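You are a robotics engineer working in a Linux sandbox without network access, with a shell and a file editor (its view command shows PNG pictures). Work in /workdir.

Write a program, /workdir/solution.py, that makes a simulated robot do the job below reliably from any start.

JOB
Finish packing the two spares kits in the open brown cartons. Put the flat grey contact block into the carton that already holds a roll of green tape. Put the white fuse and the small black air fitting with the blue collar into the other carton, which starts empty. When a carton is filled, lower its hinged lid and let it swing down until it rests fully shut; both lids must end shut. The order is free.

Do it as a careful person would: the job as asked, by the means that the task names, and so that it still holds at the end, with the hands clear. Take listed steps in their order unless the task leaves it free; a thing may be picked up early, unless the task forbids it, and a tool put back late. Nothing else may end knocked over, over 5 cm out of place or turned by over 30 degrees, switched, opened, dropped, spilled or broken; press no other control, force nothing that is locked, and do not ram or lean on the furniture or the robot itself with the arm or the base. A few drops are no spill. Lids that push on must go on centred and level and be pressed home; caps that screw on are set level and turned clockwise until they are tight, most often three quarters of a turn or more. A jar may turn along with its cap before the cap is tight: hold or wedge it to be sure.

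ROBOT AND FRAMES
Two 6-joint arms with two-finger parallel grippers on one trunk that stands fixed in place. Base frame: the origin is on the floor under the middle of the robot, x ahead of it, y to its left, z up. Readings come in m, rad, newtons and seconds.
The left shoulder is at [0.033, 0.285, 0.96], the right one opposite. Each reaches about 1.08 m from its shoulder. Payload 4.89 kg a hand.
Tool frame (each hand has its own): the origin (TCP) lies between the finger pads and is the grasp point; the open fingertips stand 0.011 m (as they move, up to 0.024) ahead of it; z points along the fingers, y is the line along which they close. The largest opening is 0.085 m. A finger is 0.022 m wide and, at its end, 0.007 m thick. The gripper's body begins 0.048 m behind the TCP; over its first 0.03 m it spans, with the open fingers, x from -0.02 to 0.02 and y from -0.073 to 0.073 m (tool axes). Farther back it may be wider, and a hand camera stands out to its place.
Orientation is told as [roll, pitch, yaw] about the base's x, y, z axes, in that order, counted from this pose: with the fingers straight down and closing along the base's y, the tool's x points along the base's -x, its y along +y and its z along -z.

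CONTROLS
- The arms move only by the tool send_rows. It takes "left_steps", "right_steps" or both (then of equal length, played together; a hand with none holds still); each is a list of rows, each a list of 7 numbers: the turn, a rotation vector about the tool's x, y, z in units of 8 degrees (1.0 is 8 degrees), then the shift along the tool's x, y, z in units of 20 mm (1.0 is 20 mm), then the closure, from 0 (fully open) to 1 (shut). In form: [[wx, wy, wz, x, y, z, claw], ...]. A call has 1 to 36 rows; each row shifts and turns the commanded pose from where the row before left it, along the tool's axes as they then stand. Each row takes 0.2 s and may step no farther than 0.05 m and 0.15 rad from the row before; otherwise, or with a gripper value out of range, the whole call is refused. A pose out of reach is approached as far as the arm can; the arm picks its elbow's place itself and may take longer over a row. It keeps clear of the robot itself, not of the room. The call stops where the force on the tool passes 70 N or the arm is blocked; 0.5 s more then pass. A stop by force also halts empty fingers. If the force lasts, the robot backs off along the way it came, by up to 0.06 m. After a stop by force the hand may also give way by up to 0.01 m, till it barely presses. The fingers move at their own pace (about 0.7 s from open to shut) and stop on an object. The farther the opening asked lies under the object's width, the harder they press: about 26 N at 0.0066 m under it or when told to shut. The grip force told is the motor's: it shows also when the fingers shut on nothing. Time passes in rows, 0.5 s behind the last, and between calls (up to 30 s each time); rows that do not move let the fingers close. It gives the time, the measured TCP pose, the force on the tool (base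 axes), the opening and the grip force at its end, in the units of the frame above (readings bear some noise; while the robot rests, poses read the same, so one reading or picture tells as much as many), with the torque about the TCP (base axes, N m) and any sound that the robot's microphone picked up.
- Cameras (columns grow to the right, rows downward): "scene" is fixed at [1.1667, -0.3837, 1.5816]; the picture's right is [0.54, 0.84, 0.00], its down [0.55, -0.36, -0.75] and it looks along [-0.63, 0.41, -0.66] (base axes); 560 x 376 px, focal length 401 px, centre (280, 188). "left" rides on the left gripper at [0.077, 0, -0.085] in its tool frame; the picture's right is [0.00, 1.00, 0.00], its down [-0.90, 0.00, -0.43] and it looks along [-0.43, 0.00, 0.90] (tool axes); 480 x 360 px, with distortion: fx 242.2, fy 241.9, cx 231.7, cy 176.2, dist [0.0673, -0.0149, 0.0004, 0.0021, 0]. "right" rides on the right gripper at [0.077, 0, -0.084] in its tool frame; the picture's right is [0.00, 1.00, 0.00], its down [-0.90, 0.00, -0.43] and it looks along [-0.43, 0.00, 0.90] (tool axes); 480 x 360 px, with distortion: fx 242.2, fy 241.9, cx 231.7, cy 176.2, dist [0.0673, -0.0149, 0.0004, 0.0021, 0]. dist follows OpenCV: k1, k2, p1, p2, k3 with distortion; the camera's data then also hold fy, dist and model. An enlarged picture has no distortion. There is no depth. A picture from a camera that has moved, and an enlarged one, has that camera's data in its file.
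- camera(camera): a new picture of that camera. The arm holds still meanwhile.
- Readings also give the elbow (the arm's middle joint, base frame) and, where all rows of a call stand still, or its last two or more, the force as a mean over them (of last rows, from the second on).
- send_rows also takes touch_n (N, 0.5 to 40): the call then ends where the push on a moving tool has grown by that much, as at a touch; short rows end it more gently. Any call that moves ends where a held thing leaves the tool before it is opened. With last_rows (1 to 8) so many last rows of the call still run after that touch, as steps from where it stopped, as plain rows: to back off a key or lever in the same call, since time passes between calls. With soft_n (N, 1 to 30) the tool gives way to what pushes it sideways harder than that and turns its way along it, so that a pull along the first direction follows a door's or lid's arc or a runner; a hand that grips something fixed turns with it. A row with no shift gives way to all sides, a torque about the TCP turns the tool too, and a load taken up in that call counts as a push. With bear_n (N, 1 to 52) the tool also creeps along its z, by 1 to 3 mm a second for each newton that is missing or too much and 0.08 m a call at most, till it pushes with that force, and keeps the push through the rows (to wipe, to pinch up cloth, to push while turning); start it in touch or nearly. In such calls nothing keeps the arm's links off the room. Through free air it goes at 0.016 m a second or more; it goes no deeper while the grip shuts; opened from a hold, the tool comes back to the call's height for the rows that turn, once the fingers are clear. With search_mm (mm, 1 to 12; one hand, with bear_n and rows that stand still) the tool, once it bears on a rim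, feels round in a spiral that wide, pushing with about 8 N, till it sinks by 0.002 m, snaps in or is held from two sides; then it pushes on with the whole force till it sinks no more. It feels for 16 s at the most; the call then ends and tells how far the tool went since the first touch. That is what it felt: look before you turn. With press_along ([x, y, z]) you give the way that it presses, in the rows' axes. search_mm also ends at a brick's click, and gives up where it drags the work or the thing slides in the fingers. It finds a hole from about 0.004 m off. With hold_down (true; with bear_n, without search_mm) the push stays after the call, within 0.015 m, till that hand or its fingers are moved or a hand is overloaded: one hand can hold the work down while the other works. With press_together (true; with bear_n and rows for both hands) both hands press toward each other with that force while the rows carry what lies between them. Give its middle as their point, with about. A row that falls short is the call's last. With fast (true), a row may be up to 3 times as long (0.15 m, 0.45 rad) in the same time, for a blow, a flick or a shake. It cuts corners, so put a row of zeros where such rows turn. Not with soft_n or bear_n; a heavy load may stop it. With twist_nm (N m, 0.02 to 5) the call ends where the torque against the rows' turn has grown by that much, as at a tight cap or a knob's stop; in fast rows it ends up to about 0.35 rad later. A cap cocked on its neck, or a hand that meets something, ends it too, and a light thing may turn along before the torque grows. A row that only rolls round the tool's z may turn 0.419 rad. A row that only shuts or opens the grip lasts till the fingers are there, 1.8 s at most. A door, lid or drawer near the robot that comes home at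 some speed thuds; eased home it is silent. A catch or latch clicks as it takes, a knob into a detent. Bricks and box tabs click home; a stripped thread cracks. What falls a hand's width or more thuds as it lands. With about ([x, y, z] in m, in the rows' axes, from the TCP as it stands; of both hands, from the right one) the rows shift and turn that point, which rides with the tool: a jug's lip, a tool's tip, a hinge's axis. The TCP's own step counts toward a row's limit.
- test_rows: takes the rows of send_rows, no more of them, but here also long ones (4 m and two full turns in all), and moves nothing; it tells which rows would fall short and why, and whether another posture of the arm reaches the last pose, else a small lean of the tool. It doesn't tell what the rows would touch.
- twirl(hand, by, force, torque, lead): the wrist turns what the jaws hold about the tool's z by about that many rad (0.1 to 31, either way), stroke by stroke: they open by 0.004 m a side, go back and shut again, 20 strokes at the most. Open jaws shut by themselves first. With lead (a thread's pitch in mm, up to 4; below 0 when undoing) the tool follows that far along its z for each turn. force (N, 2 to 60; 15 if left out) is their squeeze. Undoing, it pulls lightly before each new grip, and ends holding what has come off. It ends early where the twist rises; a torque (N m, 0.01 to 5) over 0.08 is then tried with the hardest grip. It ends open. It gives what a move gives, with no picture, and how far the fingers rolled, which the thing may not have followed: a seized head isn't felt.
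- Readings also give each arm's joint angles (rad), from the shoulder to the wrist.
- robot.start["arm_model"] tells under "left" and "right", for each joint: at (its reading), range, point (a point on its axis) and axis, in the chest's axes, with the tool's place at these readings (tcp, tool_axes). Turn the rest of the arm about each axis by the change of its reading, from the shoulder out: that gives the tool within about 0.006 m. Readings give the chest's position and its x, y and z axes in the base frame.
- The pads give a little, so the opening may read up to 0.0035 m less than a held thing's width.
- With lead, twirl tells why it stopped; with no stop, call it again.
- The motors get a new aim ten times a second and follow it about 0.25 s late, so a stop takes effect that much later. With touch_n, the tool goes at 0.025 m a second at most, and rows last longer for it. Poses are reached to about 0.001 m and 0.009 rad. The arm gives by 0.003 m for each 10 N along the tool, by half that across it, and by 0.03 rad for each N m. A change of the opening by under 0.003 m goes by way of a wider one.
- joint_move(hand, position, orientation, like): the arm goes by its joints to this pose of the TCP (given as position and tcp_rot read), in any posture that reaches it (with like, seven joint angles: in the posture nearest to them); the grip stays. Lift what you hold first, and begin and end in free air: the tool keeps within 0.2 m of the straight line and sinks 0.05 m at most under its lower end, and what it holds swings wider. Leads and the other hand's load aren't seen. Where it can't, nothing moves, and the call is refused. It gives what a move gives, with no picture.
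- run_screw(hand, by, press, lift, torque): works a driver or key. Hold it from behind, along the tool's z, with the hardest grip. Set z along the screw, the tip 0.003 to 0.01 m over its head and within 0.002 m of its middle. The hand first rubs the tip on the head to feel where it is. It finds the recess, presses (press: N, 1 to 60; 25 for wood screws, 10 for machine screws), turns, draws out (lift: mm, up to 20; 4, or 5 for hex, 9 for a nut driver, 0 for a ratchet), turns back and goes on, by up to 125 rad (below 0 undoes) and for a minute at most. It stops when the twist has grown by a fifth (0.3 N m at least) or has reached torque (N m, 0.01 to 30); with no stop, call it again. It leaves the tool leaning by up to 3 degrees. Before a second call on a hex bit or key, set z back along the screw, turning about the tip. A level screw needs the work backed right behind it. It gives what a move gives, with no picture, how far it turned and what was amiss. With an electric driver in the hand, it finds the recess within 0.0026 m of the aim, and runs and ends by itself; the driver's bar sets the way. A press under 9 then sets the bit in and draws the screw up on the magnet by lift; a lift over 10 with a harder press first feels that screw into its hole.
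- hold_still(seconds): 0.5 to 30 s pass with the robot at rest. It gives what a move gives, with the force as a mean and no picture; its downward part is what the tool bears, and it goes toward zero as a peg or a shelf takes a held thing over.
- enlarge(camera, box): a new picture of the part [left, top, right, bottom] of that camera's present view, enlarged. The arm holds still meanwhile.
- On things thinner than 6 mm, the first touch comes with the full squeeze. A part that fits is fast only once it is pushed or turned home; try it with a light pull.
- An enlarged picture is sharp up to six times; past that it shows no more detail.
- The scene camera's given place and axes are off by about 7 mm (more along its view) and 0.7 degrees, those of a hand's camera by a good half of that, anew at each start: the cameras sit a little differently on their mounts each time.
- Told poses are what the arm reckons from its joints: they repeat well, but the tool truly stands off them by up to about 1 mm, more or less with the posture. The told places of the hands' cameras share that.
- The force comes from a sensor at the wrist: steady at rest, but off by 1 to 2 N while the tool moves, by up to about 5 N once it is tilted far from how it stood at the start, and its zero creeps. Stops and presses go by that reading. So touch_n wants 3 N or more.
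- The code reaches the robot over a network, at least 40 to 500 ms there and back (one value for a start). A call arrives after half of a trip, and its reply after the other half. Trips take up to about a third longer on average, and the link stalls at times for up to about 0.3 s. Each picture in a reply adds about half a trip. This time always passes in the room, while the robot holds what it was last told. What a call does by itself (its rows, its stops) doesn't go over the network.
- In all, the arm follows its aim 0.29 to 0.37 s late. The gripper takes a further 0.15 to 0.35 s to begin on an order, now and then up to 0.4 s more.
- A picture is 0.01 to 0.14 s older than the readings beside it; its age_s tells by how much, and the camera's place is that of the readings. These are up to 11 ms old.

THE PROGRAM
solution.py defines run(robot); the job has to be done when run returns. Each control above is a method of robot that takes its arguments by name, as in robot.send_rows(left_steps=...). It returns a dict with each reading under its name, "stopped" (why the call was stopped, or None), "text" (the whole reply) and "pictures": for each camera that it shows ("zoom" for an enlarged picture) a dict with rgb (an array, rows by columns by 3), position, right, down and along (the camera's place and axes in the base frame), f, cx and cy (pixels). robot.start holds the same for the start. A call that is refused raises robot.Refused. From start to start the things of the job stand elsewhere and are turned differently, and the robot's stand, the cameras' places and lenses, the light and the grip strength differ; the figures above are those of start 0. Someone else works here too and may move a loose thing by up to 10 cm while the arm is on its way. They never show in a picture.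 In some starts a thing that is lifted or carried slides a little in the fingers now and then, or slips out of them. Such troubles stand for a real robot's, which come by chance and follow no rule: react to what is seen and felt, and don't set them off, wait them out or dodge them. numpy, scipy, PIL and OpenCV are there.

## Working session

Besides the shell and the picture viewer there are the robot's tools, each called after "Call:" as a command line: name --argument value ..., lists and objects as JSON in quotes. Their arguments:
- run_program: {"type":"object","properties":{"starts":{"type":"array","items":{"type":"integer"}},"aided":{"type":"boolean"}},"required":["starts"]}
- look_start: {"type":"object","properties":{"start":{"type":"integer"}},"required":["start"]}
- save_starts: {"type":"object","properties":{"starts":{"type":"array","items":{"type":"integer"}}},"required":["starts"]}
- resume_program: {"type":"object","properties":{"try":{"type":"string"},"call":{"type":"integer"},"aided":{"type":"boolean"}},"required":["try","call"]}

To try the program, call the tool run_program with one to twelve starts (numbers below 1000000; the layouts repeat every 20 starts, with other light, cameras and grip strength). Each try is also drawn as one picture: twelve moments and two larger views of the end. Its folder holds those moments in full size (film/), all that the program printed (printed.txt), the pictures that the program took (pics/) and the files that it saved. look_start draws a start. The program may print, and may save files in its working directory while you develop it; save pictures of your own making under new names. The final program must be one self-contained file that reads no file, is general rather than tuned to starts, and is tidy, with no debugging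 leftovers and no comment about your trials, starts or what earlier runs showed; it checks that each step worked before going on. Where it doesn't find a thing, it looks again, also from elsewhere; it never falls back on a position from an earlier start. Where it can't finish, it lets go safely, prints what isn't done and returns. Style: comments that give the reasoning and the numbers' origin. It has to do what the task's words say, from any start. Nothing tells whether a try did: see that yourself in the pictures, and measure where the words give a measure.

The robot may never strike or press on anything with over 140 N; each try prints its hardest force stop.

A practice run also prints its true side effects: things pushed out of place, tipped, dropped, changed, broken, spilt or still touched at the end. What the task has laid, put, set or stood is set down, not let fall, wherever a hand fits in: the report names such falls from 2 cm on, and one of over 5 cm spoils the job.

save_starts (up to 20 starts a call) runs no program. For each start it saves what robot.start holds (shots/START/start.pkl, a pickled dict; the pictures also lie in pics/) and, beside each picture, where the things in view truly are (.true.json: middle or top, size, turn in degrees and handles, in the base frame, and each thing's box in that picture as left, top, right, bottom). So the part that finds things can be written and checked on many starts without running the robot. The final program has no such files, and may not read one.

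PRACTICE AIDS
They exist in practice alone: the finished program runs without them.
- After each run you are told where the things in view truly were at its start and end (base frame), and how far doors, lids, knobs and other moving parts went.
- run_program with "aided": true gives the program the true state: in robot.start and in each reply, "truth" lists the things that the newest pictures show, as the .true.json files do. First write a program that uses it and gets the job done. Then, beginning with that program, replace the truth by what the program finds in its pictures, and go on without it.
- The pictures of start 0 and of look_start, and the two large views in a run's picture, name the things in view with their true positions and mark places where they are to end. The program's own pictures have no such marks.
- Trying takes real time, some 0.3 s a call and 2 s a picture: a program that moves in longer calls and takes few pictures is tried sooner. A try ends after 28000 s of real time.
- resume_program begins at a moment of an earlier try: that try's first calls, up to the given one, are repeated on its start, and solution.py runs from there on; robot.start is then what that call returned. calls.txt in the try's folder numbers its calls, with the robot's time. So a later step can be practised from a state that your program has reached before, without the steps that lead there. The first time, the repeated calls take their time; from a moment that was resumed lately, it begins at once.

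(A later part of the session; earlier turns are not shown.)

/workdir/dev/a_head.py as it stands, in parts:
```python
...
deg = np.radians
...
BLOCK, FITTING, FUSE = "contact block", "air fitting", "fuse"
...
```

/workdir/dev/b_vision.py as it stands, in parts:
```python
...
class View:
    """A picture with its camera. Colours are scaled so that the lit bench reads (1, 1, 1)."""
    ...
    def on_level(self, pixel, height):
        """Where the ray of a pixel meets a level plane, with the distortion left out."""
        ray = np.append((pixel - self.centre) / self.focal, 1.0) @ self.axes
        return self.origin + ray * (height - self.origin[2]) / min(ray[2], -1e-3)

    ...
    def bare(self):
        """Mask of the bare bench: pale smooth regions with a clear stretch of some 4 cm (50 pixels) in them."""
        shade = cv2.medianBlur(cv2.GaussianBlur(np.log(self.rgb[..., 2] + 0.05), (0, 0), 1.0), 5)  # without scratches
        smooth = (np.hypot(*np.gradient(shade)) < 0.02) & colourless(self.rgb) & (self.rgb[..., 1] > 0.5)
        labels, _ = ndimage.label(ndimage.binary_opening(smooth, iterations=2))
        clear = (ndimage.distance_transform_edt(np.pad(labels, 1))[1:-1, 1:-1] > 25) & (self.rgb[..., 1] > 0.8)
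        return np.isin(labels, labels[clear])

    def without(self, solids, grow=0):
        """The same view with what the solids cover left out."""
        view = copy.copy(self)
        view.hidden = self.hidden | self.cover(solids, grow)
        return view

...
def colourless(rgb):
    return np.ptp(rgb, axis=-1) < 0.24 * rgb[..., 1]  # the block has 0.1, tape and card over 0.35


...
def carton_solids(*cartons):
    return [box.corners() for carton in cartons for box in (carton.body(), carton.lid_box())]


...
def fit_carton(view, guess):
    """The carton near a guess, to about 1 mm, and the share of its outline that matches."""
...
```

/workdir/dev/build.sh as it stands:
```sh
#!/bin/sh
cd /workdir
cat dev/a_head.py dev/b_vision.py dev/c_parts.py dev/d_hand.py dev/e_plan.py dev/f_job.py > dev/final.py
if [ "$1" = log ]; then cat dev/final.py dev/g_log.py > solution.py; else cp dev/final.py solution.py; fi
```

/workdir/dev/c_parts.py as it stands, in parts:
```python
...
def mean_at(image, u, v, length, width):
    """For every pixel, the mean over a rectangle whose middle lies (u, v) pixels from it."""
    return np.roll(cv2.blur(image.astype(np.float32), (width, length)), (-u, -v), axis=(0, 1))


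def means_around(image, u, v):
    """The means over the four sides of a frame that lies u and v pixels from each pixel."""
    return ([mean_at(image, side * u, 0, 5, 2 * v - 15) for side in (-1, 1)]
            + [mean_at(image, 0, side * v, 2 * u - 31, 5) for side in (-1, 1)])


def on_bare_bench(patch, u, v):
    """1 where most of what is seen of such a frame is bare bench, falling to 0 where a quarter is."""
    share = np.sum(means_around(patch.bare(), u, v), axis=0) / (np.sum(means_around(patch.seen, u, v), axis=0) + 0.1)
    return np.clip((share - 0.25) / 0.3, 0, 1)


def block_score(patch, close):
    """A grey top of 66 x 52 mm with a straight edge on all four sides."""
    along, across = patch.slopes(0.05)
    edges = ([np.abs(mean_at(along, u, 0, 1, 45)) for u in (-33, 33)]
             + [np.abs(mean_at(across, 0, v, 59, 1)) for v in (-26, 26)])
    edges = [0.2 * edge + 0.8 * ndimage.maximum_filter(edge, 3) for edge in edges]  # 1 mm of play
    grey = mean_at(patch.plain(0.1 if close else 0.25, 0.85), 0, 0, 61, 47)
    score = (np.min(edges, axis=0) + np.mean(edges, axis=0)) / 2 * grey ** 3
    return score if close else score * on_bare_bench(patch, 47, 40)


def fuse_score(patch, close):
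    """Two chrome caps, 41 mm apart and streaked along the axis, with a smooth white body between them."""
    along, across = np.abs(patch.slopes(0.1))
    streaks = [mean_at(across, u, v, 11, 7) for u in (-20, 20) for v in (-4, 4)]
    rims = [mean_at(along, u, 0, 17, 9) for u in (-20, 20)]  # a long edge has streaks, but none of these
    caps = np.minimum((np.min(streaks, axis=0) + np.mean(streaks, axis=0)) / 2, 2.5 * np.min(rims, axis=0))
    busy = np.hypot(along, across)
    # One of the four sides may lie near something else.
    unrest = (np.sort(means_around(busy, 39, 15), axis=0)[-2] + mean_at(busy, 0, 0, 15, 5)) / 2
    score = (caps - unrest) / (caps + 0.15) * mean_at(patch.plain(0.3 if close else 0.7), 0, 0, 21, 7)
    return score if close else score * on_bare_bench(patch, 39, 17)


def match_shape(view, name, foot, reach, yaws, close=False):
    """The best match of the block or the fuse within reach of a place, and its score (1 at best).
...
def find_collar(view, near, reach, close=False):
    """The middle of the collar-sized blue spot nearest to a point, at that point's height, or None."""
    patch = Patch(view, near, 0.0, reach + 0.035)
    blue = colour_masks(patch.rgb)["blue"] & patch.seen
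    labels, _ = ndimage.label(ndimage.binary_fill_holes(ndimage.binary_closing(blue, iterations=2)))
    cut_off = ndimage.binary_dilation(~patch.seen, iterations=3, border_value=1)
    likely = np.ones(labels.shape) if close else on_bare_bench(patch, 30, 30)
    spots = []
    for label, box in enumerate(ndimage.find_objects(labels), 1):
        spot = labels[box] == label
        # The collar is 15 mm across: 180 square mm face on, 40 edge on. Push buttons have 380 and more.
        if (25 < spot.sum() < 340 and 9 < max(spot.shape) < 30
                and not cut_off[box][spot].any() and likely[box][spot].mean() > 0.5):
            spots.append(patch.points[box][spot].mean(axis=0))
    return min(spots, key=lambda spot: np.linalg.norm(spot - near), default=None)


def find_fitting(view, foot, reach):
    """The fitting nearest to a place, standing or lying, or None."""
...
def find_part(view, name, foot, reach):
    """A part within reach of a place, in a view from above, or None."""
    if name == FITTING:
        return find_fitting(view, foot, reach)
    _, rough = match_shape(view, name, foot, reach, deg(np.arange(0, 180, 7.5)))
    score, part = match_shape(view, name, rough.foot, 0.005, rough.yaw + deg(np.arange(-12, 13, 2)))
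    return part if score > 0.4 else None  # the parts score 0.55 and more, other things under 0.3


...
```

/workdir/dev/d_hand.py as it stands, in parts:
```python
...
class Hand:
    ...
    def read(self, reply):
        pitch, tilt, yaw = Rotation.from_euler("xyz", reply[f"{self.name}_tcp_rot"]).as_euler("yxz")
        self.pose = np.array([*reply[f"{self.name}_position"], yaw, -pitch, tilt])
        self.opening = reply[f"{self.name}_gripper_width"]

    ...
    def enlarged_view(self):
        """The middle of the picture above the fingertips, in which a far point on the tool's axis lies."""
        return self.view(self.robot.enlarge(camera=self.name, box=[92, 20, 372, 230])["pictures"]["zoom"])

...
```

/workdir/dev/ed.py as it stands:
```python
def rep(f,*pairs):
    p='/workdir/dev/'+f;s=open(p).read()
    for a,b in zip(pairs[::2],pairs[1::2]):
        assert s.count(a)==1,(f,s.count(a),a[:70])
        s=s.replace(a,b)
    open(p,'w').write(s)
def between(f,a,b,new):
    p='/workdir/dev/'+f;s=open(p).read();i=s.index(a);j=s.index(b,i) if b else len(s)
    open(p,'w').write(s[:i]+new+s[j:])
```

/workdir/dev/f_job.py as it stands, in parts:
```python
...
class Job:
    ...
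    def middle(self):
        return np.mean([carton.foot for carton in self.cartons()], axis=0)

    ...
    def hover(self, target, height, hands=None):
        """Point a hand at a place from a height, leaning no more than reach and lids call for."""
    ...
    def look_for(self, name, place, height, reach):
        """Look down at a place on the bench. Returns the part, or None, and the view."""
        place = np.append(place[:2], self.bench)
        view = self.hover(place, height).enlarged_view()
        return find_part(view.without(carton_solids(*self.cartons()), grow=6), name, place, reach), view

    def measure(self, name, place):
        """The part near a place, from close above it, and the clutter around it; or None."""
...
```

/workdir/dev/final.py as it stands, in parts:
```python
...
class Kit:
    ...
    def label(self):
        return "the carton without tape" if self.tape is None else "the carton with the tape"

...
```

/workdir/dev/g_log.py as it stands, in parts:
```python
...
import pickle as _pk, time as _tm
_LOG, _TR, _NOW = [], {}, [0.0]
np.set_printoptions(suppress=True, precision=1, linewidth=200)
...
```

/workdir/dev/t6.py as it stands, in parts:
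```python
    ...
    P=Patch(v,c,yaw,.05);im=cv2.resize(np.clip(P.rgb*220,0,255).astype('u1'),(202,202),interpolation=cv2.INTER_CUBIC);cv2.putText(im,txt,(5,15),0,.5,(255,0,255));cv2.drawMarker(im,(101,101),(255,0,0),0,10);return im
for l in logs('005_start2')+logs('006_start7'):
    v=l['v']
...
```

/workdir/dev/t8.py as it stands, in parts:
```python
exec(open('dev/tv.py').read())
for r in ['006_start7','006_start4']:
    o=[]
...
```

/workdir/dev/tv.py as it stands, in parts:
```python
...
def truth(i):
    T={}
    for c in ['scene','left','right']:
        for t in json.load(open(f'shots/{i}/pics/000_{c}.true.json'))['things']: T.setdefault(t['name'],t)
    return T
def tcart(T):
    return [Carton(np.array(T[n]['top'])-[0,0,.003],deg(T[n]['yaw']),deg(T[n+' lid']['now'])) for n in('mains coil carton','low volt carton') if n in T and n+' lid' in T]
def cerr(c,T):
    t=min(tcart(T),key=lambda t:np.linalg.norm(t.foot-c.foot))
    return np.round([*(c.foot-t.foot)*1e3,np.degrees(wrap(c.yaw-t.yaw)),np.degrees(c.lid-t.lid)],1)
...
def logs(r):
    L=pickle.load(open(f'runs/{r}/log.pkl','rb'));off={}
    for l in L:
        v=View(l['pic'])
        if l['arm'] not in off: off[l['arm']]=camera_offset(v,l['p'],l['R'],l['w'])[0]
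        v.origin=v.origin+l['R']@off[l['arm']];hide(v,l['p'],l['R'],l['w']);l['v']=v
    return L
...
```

View /workdir/dev/v.png

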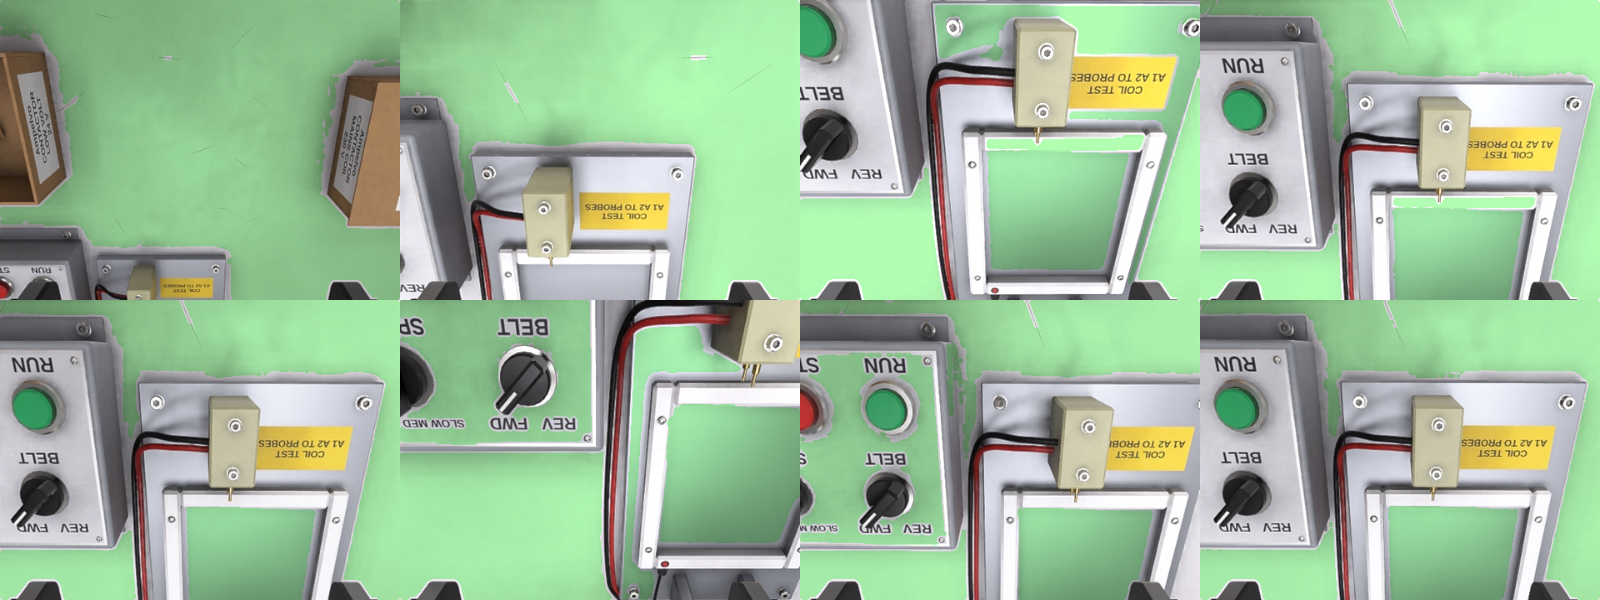

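```bash
cd /workdir && python3 - <<'EOF'
import sys;sys.path.insert(0,'/workdir/dev')
from ed import *
between('b_vision.py','        """Mask of the bare bench','    def without','''        """Mask of the bare bench: the largest pale smooth region, and any other that is half as large."""
        shade = cv2.medianBlur(cv2.GaussianBlur(np.log(self.rgb[..., 2] + 0.05), (0, 0), 1.0), 5)  # without scratches
        smooth = (np.hypot(*np.gradient(shade)) < 0.02) & colourless(self.rgb) & (self.rgb[..., 1] > 0.5)
        labels, _ = ndimage.label(ndimage.binary_opening(smooth, iterations=3))
        areas = np.bincount(labels.ravel(), weights=((labels > 0) & (self.rgb[..., 1] > 0.8)).ravel())
        return areas[labels] > areas.max() / 2

''')
between('c_parts.py','def means_around','def block_score','''def on_bare_bench(patch, length, width):
    """How well a rectangle stands free: 1 if a 4 mm frame around it is nearly all bare bench, 0 if half is."""
    def in_frame(mask):
        return (mean_at(mask, 0, 0, length + 8, width + 8) * (length + 8) * (width + 8)
                - mean_at(mask, 0, 0, length, width) * length * width)
    return np.clip((in_frame(patch.bare()) / (in_frame(patch.seen) + 10) - 0.5) / 0.3, 0, 1)


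''')
rep('c_parts.py','on_bare_bench(patch, 47, 40)','on_bare_bench(patch, 91, 75)','on_bare_bench(patch, 39, 17)','on_bare_bench(patch, 63, 29)','on_bare_bench(patch, 30, 30)','on_bare_bench(patch, 45, 45)',
'''    # One of the four sides may lie near something else.
    unrest = (np.sort(means_around(busy, 39, 15), axis=0)[-2] + mean_at(busy, 0, 0, 15, 5)) / 2
''','''    around = [mean_at(busy, u, 0, 5, 15) for u in (-39, 39)] + [mean_at(busy, 0, v, 45, 5) for v in (-15, 15)]
    unrest = (np.sort(around, axis=0)[-2] + mean_at(busy, 0, 0, 15, 5)) / 2  # one side may lie near something
''','likely[box][spot].mean() > 0.5','likely[box][spot].mean() > 0.3')
EOF
dev/build.sh log
cat > dev/t9.py <<'EOF'
exec(open('dev/tv.py').read())
from PIL import Image
fs=sorted(glob.glob('runs/007_start20/pics/*zoom*.json'));ims=[]
for f in fs[:24]:
    p=json.load(open(f));p['rgb']=np.array(Image.open(f[:-5]+'.png').convert('RGB'));v=View(p)
    c=v.on_level(np.array(v.shape[::-1])/2,.8);v=v.without(carton_solids(*tcart(truth(0))),6)
    r=[match_shape(v,n,c,.13,deg(np.arange(0,180,15))) for n in(BLOCK,FUSE)];q=find_fitting(v,c,.15)
    print(f[-13:-10],*['%.2f %s'%(s,p.foot[:2]) for s,p in r],q and q.foot,end=' | ')
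EOF
python3 dev/t9.py
```

```text
004 0.17 [ 0.55 -0.31] 0.27 [ 0.55 -0.17] None | 009 0.15 [0.65 0.04] 0.11 [0.58 0.15] None | 012 0.90 [0.64 0.03] 0.55 [ 0.66 -0.08] [ 0.73 -0.02  0.8 ] | 014 0.70 [0.64 0.03] 0.66 [ 0.66 -0.08] None | 038 0.13 [0.57 0.25] 0.17 [0.58 0.14] None | 054 0.07 [ 0.82 -0.01] 0.61 [ 0.65 -0.07] [ 0.73 -0.02  0.8 ] | 056 0.14 [ 0.81 -0.04] 0.67 [ 0.65 -0.07] [ 0.74 -0.02  0.8 ] | 080 0.16 [ 0.55 -0.29] 0.25 [ 0.55 -0.17] None | 082 0.06 [ 0.82 -0.01] 0.60 [ 0.66 -0.07] None | 085 0.06 [ 0.58 -0.13] 0.61 [ 0.66 -0.07] None | 102 0.05 [ 0.58 -0.12] 0.24 [0.75 0.02] None | 104 0.06 [ 0.82 -0.01] 0.15 [ 0.68 -0.  ] None | 106 0.02 [ 0.81 -0.11] 0.17 [0.75 0.02] None | 109 0.11 [ 0.96 -0.04] 0.25 [ 0.9  -0.23] None | 111 0.03 [ 0.8 -0.2] 0.09 [ 0.79 -0.07] None | 114 0.04 [ 0.8 -0.2] 0.08 [ 0.79 -0.07] None | 117 0.01 [ 0.91 -0.26] 0.07 [ 1.03 -0.29] None | 119 0.21 [ 0.8  -0.23] 0.31 [ 0.91 -0.22] None | 122 0.04 [ 0.8 -0.2] 0.08 [ 0.79 -0.07] None | 124 0.13 [ 0.87 -0.24] 0.34 [ 0.9  -0.22] None | 127 0.24 [ 0.8  -0.23] 0.32 [ 0.91 -0.22] None | 129 0.06 [ 0.82 -0.01] 0.12 [0.68 0.  ] None | 131 0.02 [ 0.81 -0.11] 0.17 [ 0.75 -0.16] None | 135 0.02 [ 0.74 -0.15] 0.19 [0.75 0.02] None | 
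```

```bash
cd /workdir && python3 - <<'EOF'
import sys;sys.path.insert(0,'/workdir/dev')
from ed import *
rep('f_job.py','''        place = np.append(place[:2], self.bench)
        view = self.hover(place, height).enlarged_view()
''','''        place = np.append(place[:2], self.bench)
        # The hand stays over the stretch around the cartons: farther out stand tall machines.
        aim = self.middle() + np.clip(place - self.middle(), [-0.2, -0.33, 0], [0.16, 0.33, 0])
        view = self.hover(aim, height).enlarged_view()
''')
rep('c_parts.py',"other things under 0.3","other things up to 0.35")
s=open('/workdir/dev/g_log.py').read()
s=s.replace("_LOG, _TR, _NOW","import builtins as _bi\n_DBG = open('dbg.txt', 'w', buffering=1)\ndef print(*a):\n    _bi.print('%4.0f' % _NOW[0], *a, file=_DBG)\n    if not str(a[0]).startswith(' '): _bi.print(*a)\n_LOG, _TR, _NOW",1)
open('/workdir/dev/g_log.py','w').write(s)
EOF
dev/build.sh log
```

```text
(no output)
```

Call:
run_program --starts '[22,24,27,37]' --aided true

```text
start 22: the program ran to its end; ended at 196 s after 105 calls; force stops 0; side effects: none; picture: runs/009_start22/film.png
truly, at the start (base frame, m): contact block middle [0.54, -0.02, 0.808], turned -90.0 degrees; mains coil carton top [0.57, 0.15, 0.803], turned 0.0 degrees; mains coil carton lid middle [0.57, 0.259, 0.955], turned to 110.1 degrees (shut 0.0, open 150.0); fuse middle [0.56, -0.12, 0.807], turned -90.0 degrees; low volt carton top [0.55, -0.3, 0.803], turned -180.0 degrees; air fitting middle [0.64, -0.07, 0.811], turned -90.0 degrees; low volt carton lid middle [0.55, -0.409, 0.955], turned to 110.1 degrees (shut 0.0, open 150.0); carton middle [0.57, 0.15, 0.838], turned 0.0 degrees; insulating tape middle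 [0.57, 0.15, 0.812], turned -90.0 degrees; carton middle [0.55, -0.3, 0.838], turned -180.0 degrees
truly, at the end (base frame, m): mains coil carton lid middle [0.57, 0.147, 0.878], turned to -0.0 degrees (shut 0.0, open 150.0); fuse middle [0.534, -0.299, 0.81], turned -180.0 degrees; low volt carton top [0.55, -0.3, 0.803], turned -180.0 degrees; air fitting middle [0.583, -0.299, 0.814], turned -164.0 degrees; low volt carton lid middle [0.55, -0.297, 0.878], turned to -0.0 degrees (shut 0.0, open 150.0); worn jaw pad middle [0.52, 0.39, 0.802], turned -90.0 degrees; carton middle [0.55, -0.3, 0.838], turned -180.0 degrees
truly, parts that move: mains coil carton lid turns from 0 (shut) to 150 (open) degrees: 110.1 at the start, -0 to 110.1 on the way, -0 at the end; low volt carton lid turns from 0 (shut) to 150 (open) degrees: 110.1 at the start, -0 to 110.1 on the way, -0 at the end; motor connector turns from 0 (shut) to 70 (open) degrees: 0 at the start, 0 to 0 on the way, 0 at the end; stop button slides from 0 (shut) to 4 (open) mm: -0 at the start, -0 to -0 on the way, -0 at the end; run button slides from 0 (shut) to 4 (open) mm: -0 at the start, -0 to -0 on the way, -0 at the end; pick button slides from 0 (shut) to 4 (open) mm: -0 at the start, -0 to -0 on the way, -0 at the end; lower button slides from 0 (shut) to 4 (open) mm: -0 at the start, -0 to -0 on the way, -0 at the end; belt speed dial turns from -60 (shut) to 60 (open) degrees: 0 at the start, 0 to 0 on the way, 0 at the end
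The air fitting: it no longer lies where it did.
The air fitting: it slipped out of the fingers.
Both kits are packed and shut.
time 195.5

start 24: the program ran to its end; ended at 193 s after 99 calls; force stops 0; side effects: none; picture: runs/009_start24/film.png
truly, at the start (base frame, m): contact block middle [0.69, -0.02, 0.808], turned -90.0 degrees; mains coil carton top [0.72, 0.15, 0.803], turned 0.0 degrees; mains coil carton lid middle [0.72, 0.258, 0.955], turned to 110.1 degrees (shut 0.0, open 150.0); fuse middle [0.71, -0.12, 0.807], turned -90.0 degrees; low volt carton top [0.7, -0.3, 0.803], turned 180.0 degrees; air fitting middle [0.79, -0.07, 0.811], turned -90.0 degrees; low volt carton lid middle [0.7, -0.409, 0.955], turned to 110.1 degrees (shut 0.0, open 150.0)
truly, at the end (base frame, m): mains coil carton lid middle [0.72, 0.147, 0.878], turned to -0.0 degrees (shut 0.0, open 150.0); fuse middle [0.688, -0.3, 0.81], turned 0.0 degrees; low volt carton top [0.7, -0.3, 0.803], turned -180.0 degrees; air fitting middle [0.735, -0.3, 0.814], turned -90.0 degrees; low volt carton lid middle [0.7, -0.297, 0.878], turned to -0.0 degrees (shut 0.0, open 150.0)
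truly, parts that move: mains coil carton lid turns from 0 (shut) to 150 (open) degrees: 110.1 at the start, -0 to 110.1 on the way, -0 at the end; low volt carton lid turns from 0 (shut) to 150 (open) degrees: 110.1 at the start, -0 to 110.1 on the way, -0 at the end; motor connector turns from 0 (shut) to 70 (open) degrees: 0 at the start, 0 to 0 on the way, 0 at the end; stop button slides from 0 (shut) to 4 (open) mm: -0 at the start, -0 to -0 on the way, -0 at the end; pick button slides from 0 (shut) to 4 (open) mm: -0 at the start, -0 to -0 on the way, -0 at the end; run button slides from 0 (shut) to 4 (open) mm: -0 at the start, -0 to -0 on the way, -0 at the end; lower button slides from 0 (shut) to 4 (open) mm: -0 at the start, -0 to -0 on the way, -0 at the end; belt speed dial turns from -60 (shut) to 60 (open) degrees: 0 at the start, 0 to 0 on the way, 0 at the end
Both kits are packed and shut.
time 193.3

start 27: the program ran to its end; ended at 227 s after 124 calls; force stops 0; side effects: none; picture: runs/009_start27/film.png
truly, at the start (base frame, m): contact block middle [0.69, 0.13, 0.808], turned -90.0 degrees; mains coil carton top [0.72, 0.3, 0.803], turned 0.0 degrees; mains coil carton lid middle [0.72, 0.408, 0.955], turned to 110.1 degrees (shut 0.0, open 150.0); fuse middle [0.71, 0.03, 0.807], turned -90.0 degrees; low volt carton top [0.7, -0.15, 0.803], turned 180.0 degrees; air fitting middle [0.79, 0.08, 0.811], turned -90.0 degrees; low volt carton lid middle [0.7, -0.259, 0.955], turned to 110.1 degrees (shut 0.0, open 150.0); carton middle [0.7, -0.15, 0.838], turned 180.0 degrees
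truly, at the end (base frame, m): mains coil carton lid middle [0.72, 0.297, 0.878], turned to -0.0 degrees (shut 0.0, open 150.0); fuse middle [0.691, -0.149, 0.81], turned 0.0 degrees; low volt carton top [0.7, -0.15, 0.803], turned 180.0 degrees; air fitting middle [0.733, -0.149, 0.814], turned -91.0 degrees; low volt carton lid middle [0.7, -0.147, 0.878], turned to -0.0 degrees (shut 0.0, open 150.0)
truly, parts that move: mains coil carton lid turns from 0 (shut) to 150 (open) degrees: 110.1 at the start, -0 to 110.1 on the way, -0 at the end; low volt carton lid turns from 0 (shut) to 150 (open) degrees: 110.1 at the start, -0 to 110.1 on the way, -0 at the end; stop button slides from 0 (shut) to 4 (open) mm: -0 at the start, -0 to -0 on the way, -0 at the end; pick button slides from 0 (shut) to 4 (open) mm: -0 at the start, -0 to -0 on the way, -0 at the end; run button slides from 0 (shut) to 4 (open) mm: -0 at the start, -0 to -0 on the way, -0 at the end; lower button slides from 0 (shut) to 4 (open) mm: -0 at the start, -0 to -0 on the way, -0 at the end; test button slides from 0 (shut) to 4 (open) mm: -0 at the start, -0 to -0 on the way, -0 at the end; belt speed dial turns from -60 (shut) to 60 (open) degrees: 0 at the start, 0 to 0 on the way, 0 at the end
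The contact block: it no longer lies where it did.
Both kits are packed and shut.
time 227.3

start 37: the program ran to its end; ended at 163 s after 98 calls; force stops 0; side effects: none; picture: runs/009_start37/film.png
truly, at the start (base frame, m): contact block middle [0.54, -0.02, 0.808], turned -90.0 degrees; mains coil carton top [0.57, 0.15, 0.803], turned 0.0 degrees; mains coil carton lid middle [0.57, 0.258, 0.955], turned to 110.1 degrees (shut 0.0, open 150.0); fuse middle [0.56, -0.12, 0.807], turned -90.0 degrees; low volt carton top [0.55, -0.3, 0.803], turned 180.0 degrees; air fitting middle [0.64, -0.07, 0.811], turned -90.0 degrees; low volt carton lid middle [0.55, -0.409, 0.955], turned to 110.1 degrees (shut 0.0, open 150.0); carton middle [0.57, 0.15, 0.838], turned 0.0 degrees; insulating tape middle [0.57, 0.15, 0.812], turned -90.0 degrees
truly, at the end (base frame, m): mains coil carton lid middle [0.57, 0.147, 0.878], turned to -0.0 degrees (shut 0.0, open 150.0); fuse middle [0.54, -0.301, 0.81], turned 180.0 degrees; low volt carton top [0.55, -0.3, 0.803], turned 180.0 degrees; air fitting middle [0.585, -0.301, 0.814], turned -90.0 degrees; low volt carton lid middle [0.55, -0.297, 0.878], turned to -0.0 degrees (shut 0.0, open 150.0); worn jaw pad middle [0.52, 0.39, 0.802], turned -90.0 degrees; carton middle [0.55, -0.3, 0.838], turned 180.0 degrees; ink pad middle [0.497, 0.618, 0.808], turned -90.0 degrees
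truly, parts that move: mains coil carton lid turns from 0 (shut) to 150 (open) degrees: 110.1 at the start, -0 to 110.1 on the way, -0 at the end; low volt carton lid turns from 0 (shut) to 150 (open) degrees: 110.1 at the start, -0 to 110.1 on the way, -0 at the end; stop button slides from 0 (shut) to 4 (open) mm: -0 at the start, -0 to -0 on the way, -0 at the end; pick button slides from 0 (shut) to 4 (open) mm: -0 at the start, -0 to -0 on the way, -0 at the end; run button slides from 0 (shut) to 4 (open) mm: -0 at the start, -0 to -0 on the way, -0 at the end; lower button slides from 0 (shut) to 4 (open) mm: -0 at the start, -0 to -0 on the way, -0 at the end; test button slides from 0 (shut) to 4 (open) mm: -0 at the start, -0 to -0 on the way, -0 at the end; belt speed dial turns from -60 (shut) to 60 (open) degrees: 0 at the start, 0 to 0 on the way, 0 at the end
Both kits are packed and shut.
time 163.0
```

```bash
cd /workdir; cat > dev/show.sh <<'EOF'
#!/bin/sh
sed -e 's/array//g; s/np.float64//g; s/[][(),]//g; s/  */ /g' /workdir/runs/$1/dbg.txt | grep -E "${2:-.}" | cut -c1-140
EOF
chmod +x dev/show.sh; dev/show.sh 009_start22 | sed -n '12,50p'; echo; dev/show.sh 009_start27 | sed -n '1,30p'
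```

```text
 72 touch -1.1 w 60.3
 76 #11 carton 573.2 149.2 801.6 0.2 -1.8 1.0
 82 #12 find air f 0.19 638.8 -69.9 799.7 0 True err -1.2 0.1 -0.3 -90 0 sc 0
 84 #13 find air f 0.11 639.8 -70.7 799.7 0 True err -0.2 -0.7 -0.3 -90 0 sc 0
 84 plan right 18 42 0. 20. 0.5 20. 576.8 -299.9 830.4 0.5s
 91 #14 shift None true -84.8 8.7 sc 0
 91 The air fitting: it no longer lies where it did.
 95 #15 find air f 0.11 554.3 -62.9 799.7 0 True err -0.7 -0.9 -0.3 -77 0 sc 0
 97 #16 find air f 0.11 554.3 -62.3 799.7 0 True err -0.7 -0.3 -0.3 -77 0 sc 0
 97 plan right 18 42 60. 20. 0.5 20. 576.8 -299.9 830.4 0.5s
 105 #17 shift 1.2 -0.9 true 0.7 0.3 sc 0
 111 touch 0.1 w 42.4
 112 #18 shift -0.3 0.1 true -0.6 1. sc 0
 120 #19 carton 551.2 -300.4 799.2 180.3 110.2 0.96
 123 STOP stopped in row 10 right hand: the held thing left the tool; the commanded pose is now the measured one
 123 The air fitting: it slipped out of the fingers.
 126 #20 carton 549.8 -299.7 799.4 180.4 110.2 1.0
 129 #22 find fuse 0.19 560.8 -121.2 799.8 90 False err 0.8 -1.2 -0.2 0 0 sc 62.0
 133 #23 find fuse 0.11 561.5 -120.3 799.8 -90 False err 1.5 -0.3 -0.2 0 0 sc 66.0
 133 plan right 14 38 90.4 5. 0.4 5. 531.4 -299.8 829.2 0.4s
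 142 #24 shift -0.4 2.6 true -1.5 0.3 sc 51.0
 148 touch 0.1 w 38.0
 149 #25 shift -0.3 6.2 true -1.2 0.3 sc 57.0
 157 #26 carton 550.1 -300.8 800.1 180.3 102.8 1.0
 165 touch 1.1 w 13.5
 171 #27 carton 550.1 -299.7 799.7 180.4 110.2 1.0
 188 touch -1.5 w 60.3
 192 #29 carton 550. -299.9 800.5 180.3 -1.4 0.94
 196 Both kits are packed and shut.
 196 time 195.5

 5 #0 carton 722.1 298.5 799.8 0.7 110.1 0.98
 12 #2 carton 700.9 -148.8 800.2 179.9 110.1 1.0
 20 #4 find conta 0.19 691.5 128.8 800. 0 False err 1.5 -1.2 0. 0 0 sc 84.0
 24 #5 find conta 0.11 691.5 128.8 800. 0 False err 1.5 -1.2 0. 0 0 sc 65.0
 24 plan left 52 76 0.1 5. 0.7 5. 722.1 299. 844.6 0.1s
 30 #6 shift None true 55.5 27.2 sc 14.0
 30 The contact block: it no longer lies where it did.
 33 #7 find conta 0.11 747.5 156.3 800. -2 False err 0.5 0.3 0. 1 0 sc 61.0
 35 #8 find conta 0.11 748.6 154.6 800. -3 False err 1.6 -1.4 0. 0 0 sc 77.0
 35 plan left None 1.0s
 35 plan right None 1.0s
 35 plan left 76 85 -92.7 0. -90. 0. 648.6 114.6 815.4 0.3s
 45 #9 shift 0. 1. true -1.6 1.4 sc 78.0
 51 touch -0.6 w 85.2
 52 #10 shift -0.2 -0.1 true -1.6 1.4 sc 49.0
 65 touch 2.9 w 72.0
 72 #11 find conta 0.11 650.8 114.6 799.4 0 False err 1.8 -0.4 -0.6 0 0 sc 63.0
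 72 plan left 52 76 0.1 5. 0.7 5. 722.1 299. 844. 0.1s
 78 #12 shift -1. -0. true -1.8 0.4 sc 62.0
 84 touch -0.0 w 76.4
 85 #13 shift -1. -0. true -1.8 0.4 sc 61.0
 92 #14 carton 720.7 299.4 800.6 0.3 106.8 0.9
 98 touch 0.6 w 52.0
 103 #15 carton 722.2 298.7 800. 360.7 110. 0.99
 119 touch -1.2 w 60.4
 122 #17 carton 722.6 298.5 800.1 360.4 -1.3 0.99
 130 #18 find air f 0.19 789.8 81.3 799.4 0 True err -0.2 1.3 -0.6 -90 0 sc 0
 132 #19 find air f 0.11 790.3 80.5 799.4 0 True err 0.3 0.5 -0.6 -90 0 sc 0
 132 plan right 18 42 0. 25. -0.1 25. 727. -148.8 830.1 0.6s
 138 #20 shift 1.2 -0.3 true -0.3 -0.5 sc 0
```

```bash
cd /workdir && cat > dev/t7.py <<'EOF'
exec(open('dev/tv.py').read())
ims=[]
for r in ['005_start2','006_start7','006_start4']:
    for l in logs(r):
        v=l['v'];tag=l['tag'];cs=tcart(l['truth']);c=min(cs,key=lambda c:np.linalg.norm(c.foot-l['p']))
        if tag.startswith('lidpre'):
            f,sh=fit_carton(v,c);ims.append(l['pic']['rgb'][::2,::2])
            print(r,tag[:12],cerr(f,l['truth']),'%.2f'%sh,[(cerr(f,l['truth'])[:2],round(float(s),2)) for f,s in[fit_carton(v,replace(c,foot=c.foot+d)) for d in([.004,.004,0],[.03,0,0],[0,.03,0])]])
cv2.imwrite('dev/v.png',np.hstack(ims)[...,::-1])
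EOF
python3 dev/t7.py
```

```text
005_start2 lidpre mains [ 0.7 -1.  -1.7 -0.2 -0.4] 1.00 [(array([ 0.7, -1. ]), 1.0), (array([ 0.7, -1. ]), 1.0), (array([ 0.7, -1. ]), 1.0)]
005_start2 lidpre low v [ 3.3  1.5 -0.2  0.5 -0.1] 1.00 [(array([3.3, 1.5]), 1.0), (array([3.3, 1.5]), 1.0), (array([3.3, 1.5]), 1.0)]
006_start7 lidpre mains [ 0.5 -0.5  1.  -0.2 -0.4] 0.99 [(array([ 0.5, -0.5]), 0.99), (array([ 0.5, -0.5]), 0.99), (array([ 0.5, -0.5]), 0.99)]
006_start7 lidpre low v [-1.   1.5  0.3 -0.1 -0.3] 0.99 [(array([-1. ,  1.5]), 0.99), (array([-1. ,  1.5]), 0.99), (array([-1.5,  1.4]), 0.56)]
006_start4 lidpre mains [ 4.4 -1.1 -0.7  0.5 -0.6] 1.00 [(array([ 4.4, -1.1]), 1.0), (array([ 4.4, -1.1]), 1.0), (array([ 4.4, -1.1]), 1.0)]
006_start4 lidpre low v [ 1.5 -0.9 -2.8  0.1 -1.1] 1.00 [(array([ 1.5, -0.9]), 1.0), (array([ 1.5, -0.9]), 1.0), (array([ 0.8, -1.1]), 0.57)]
```

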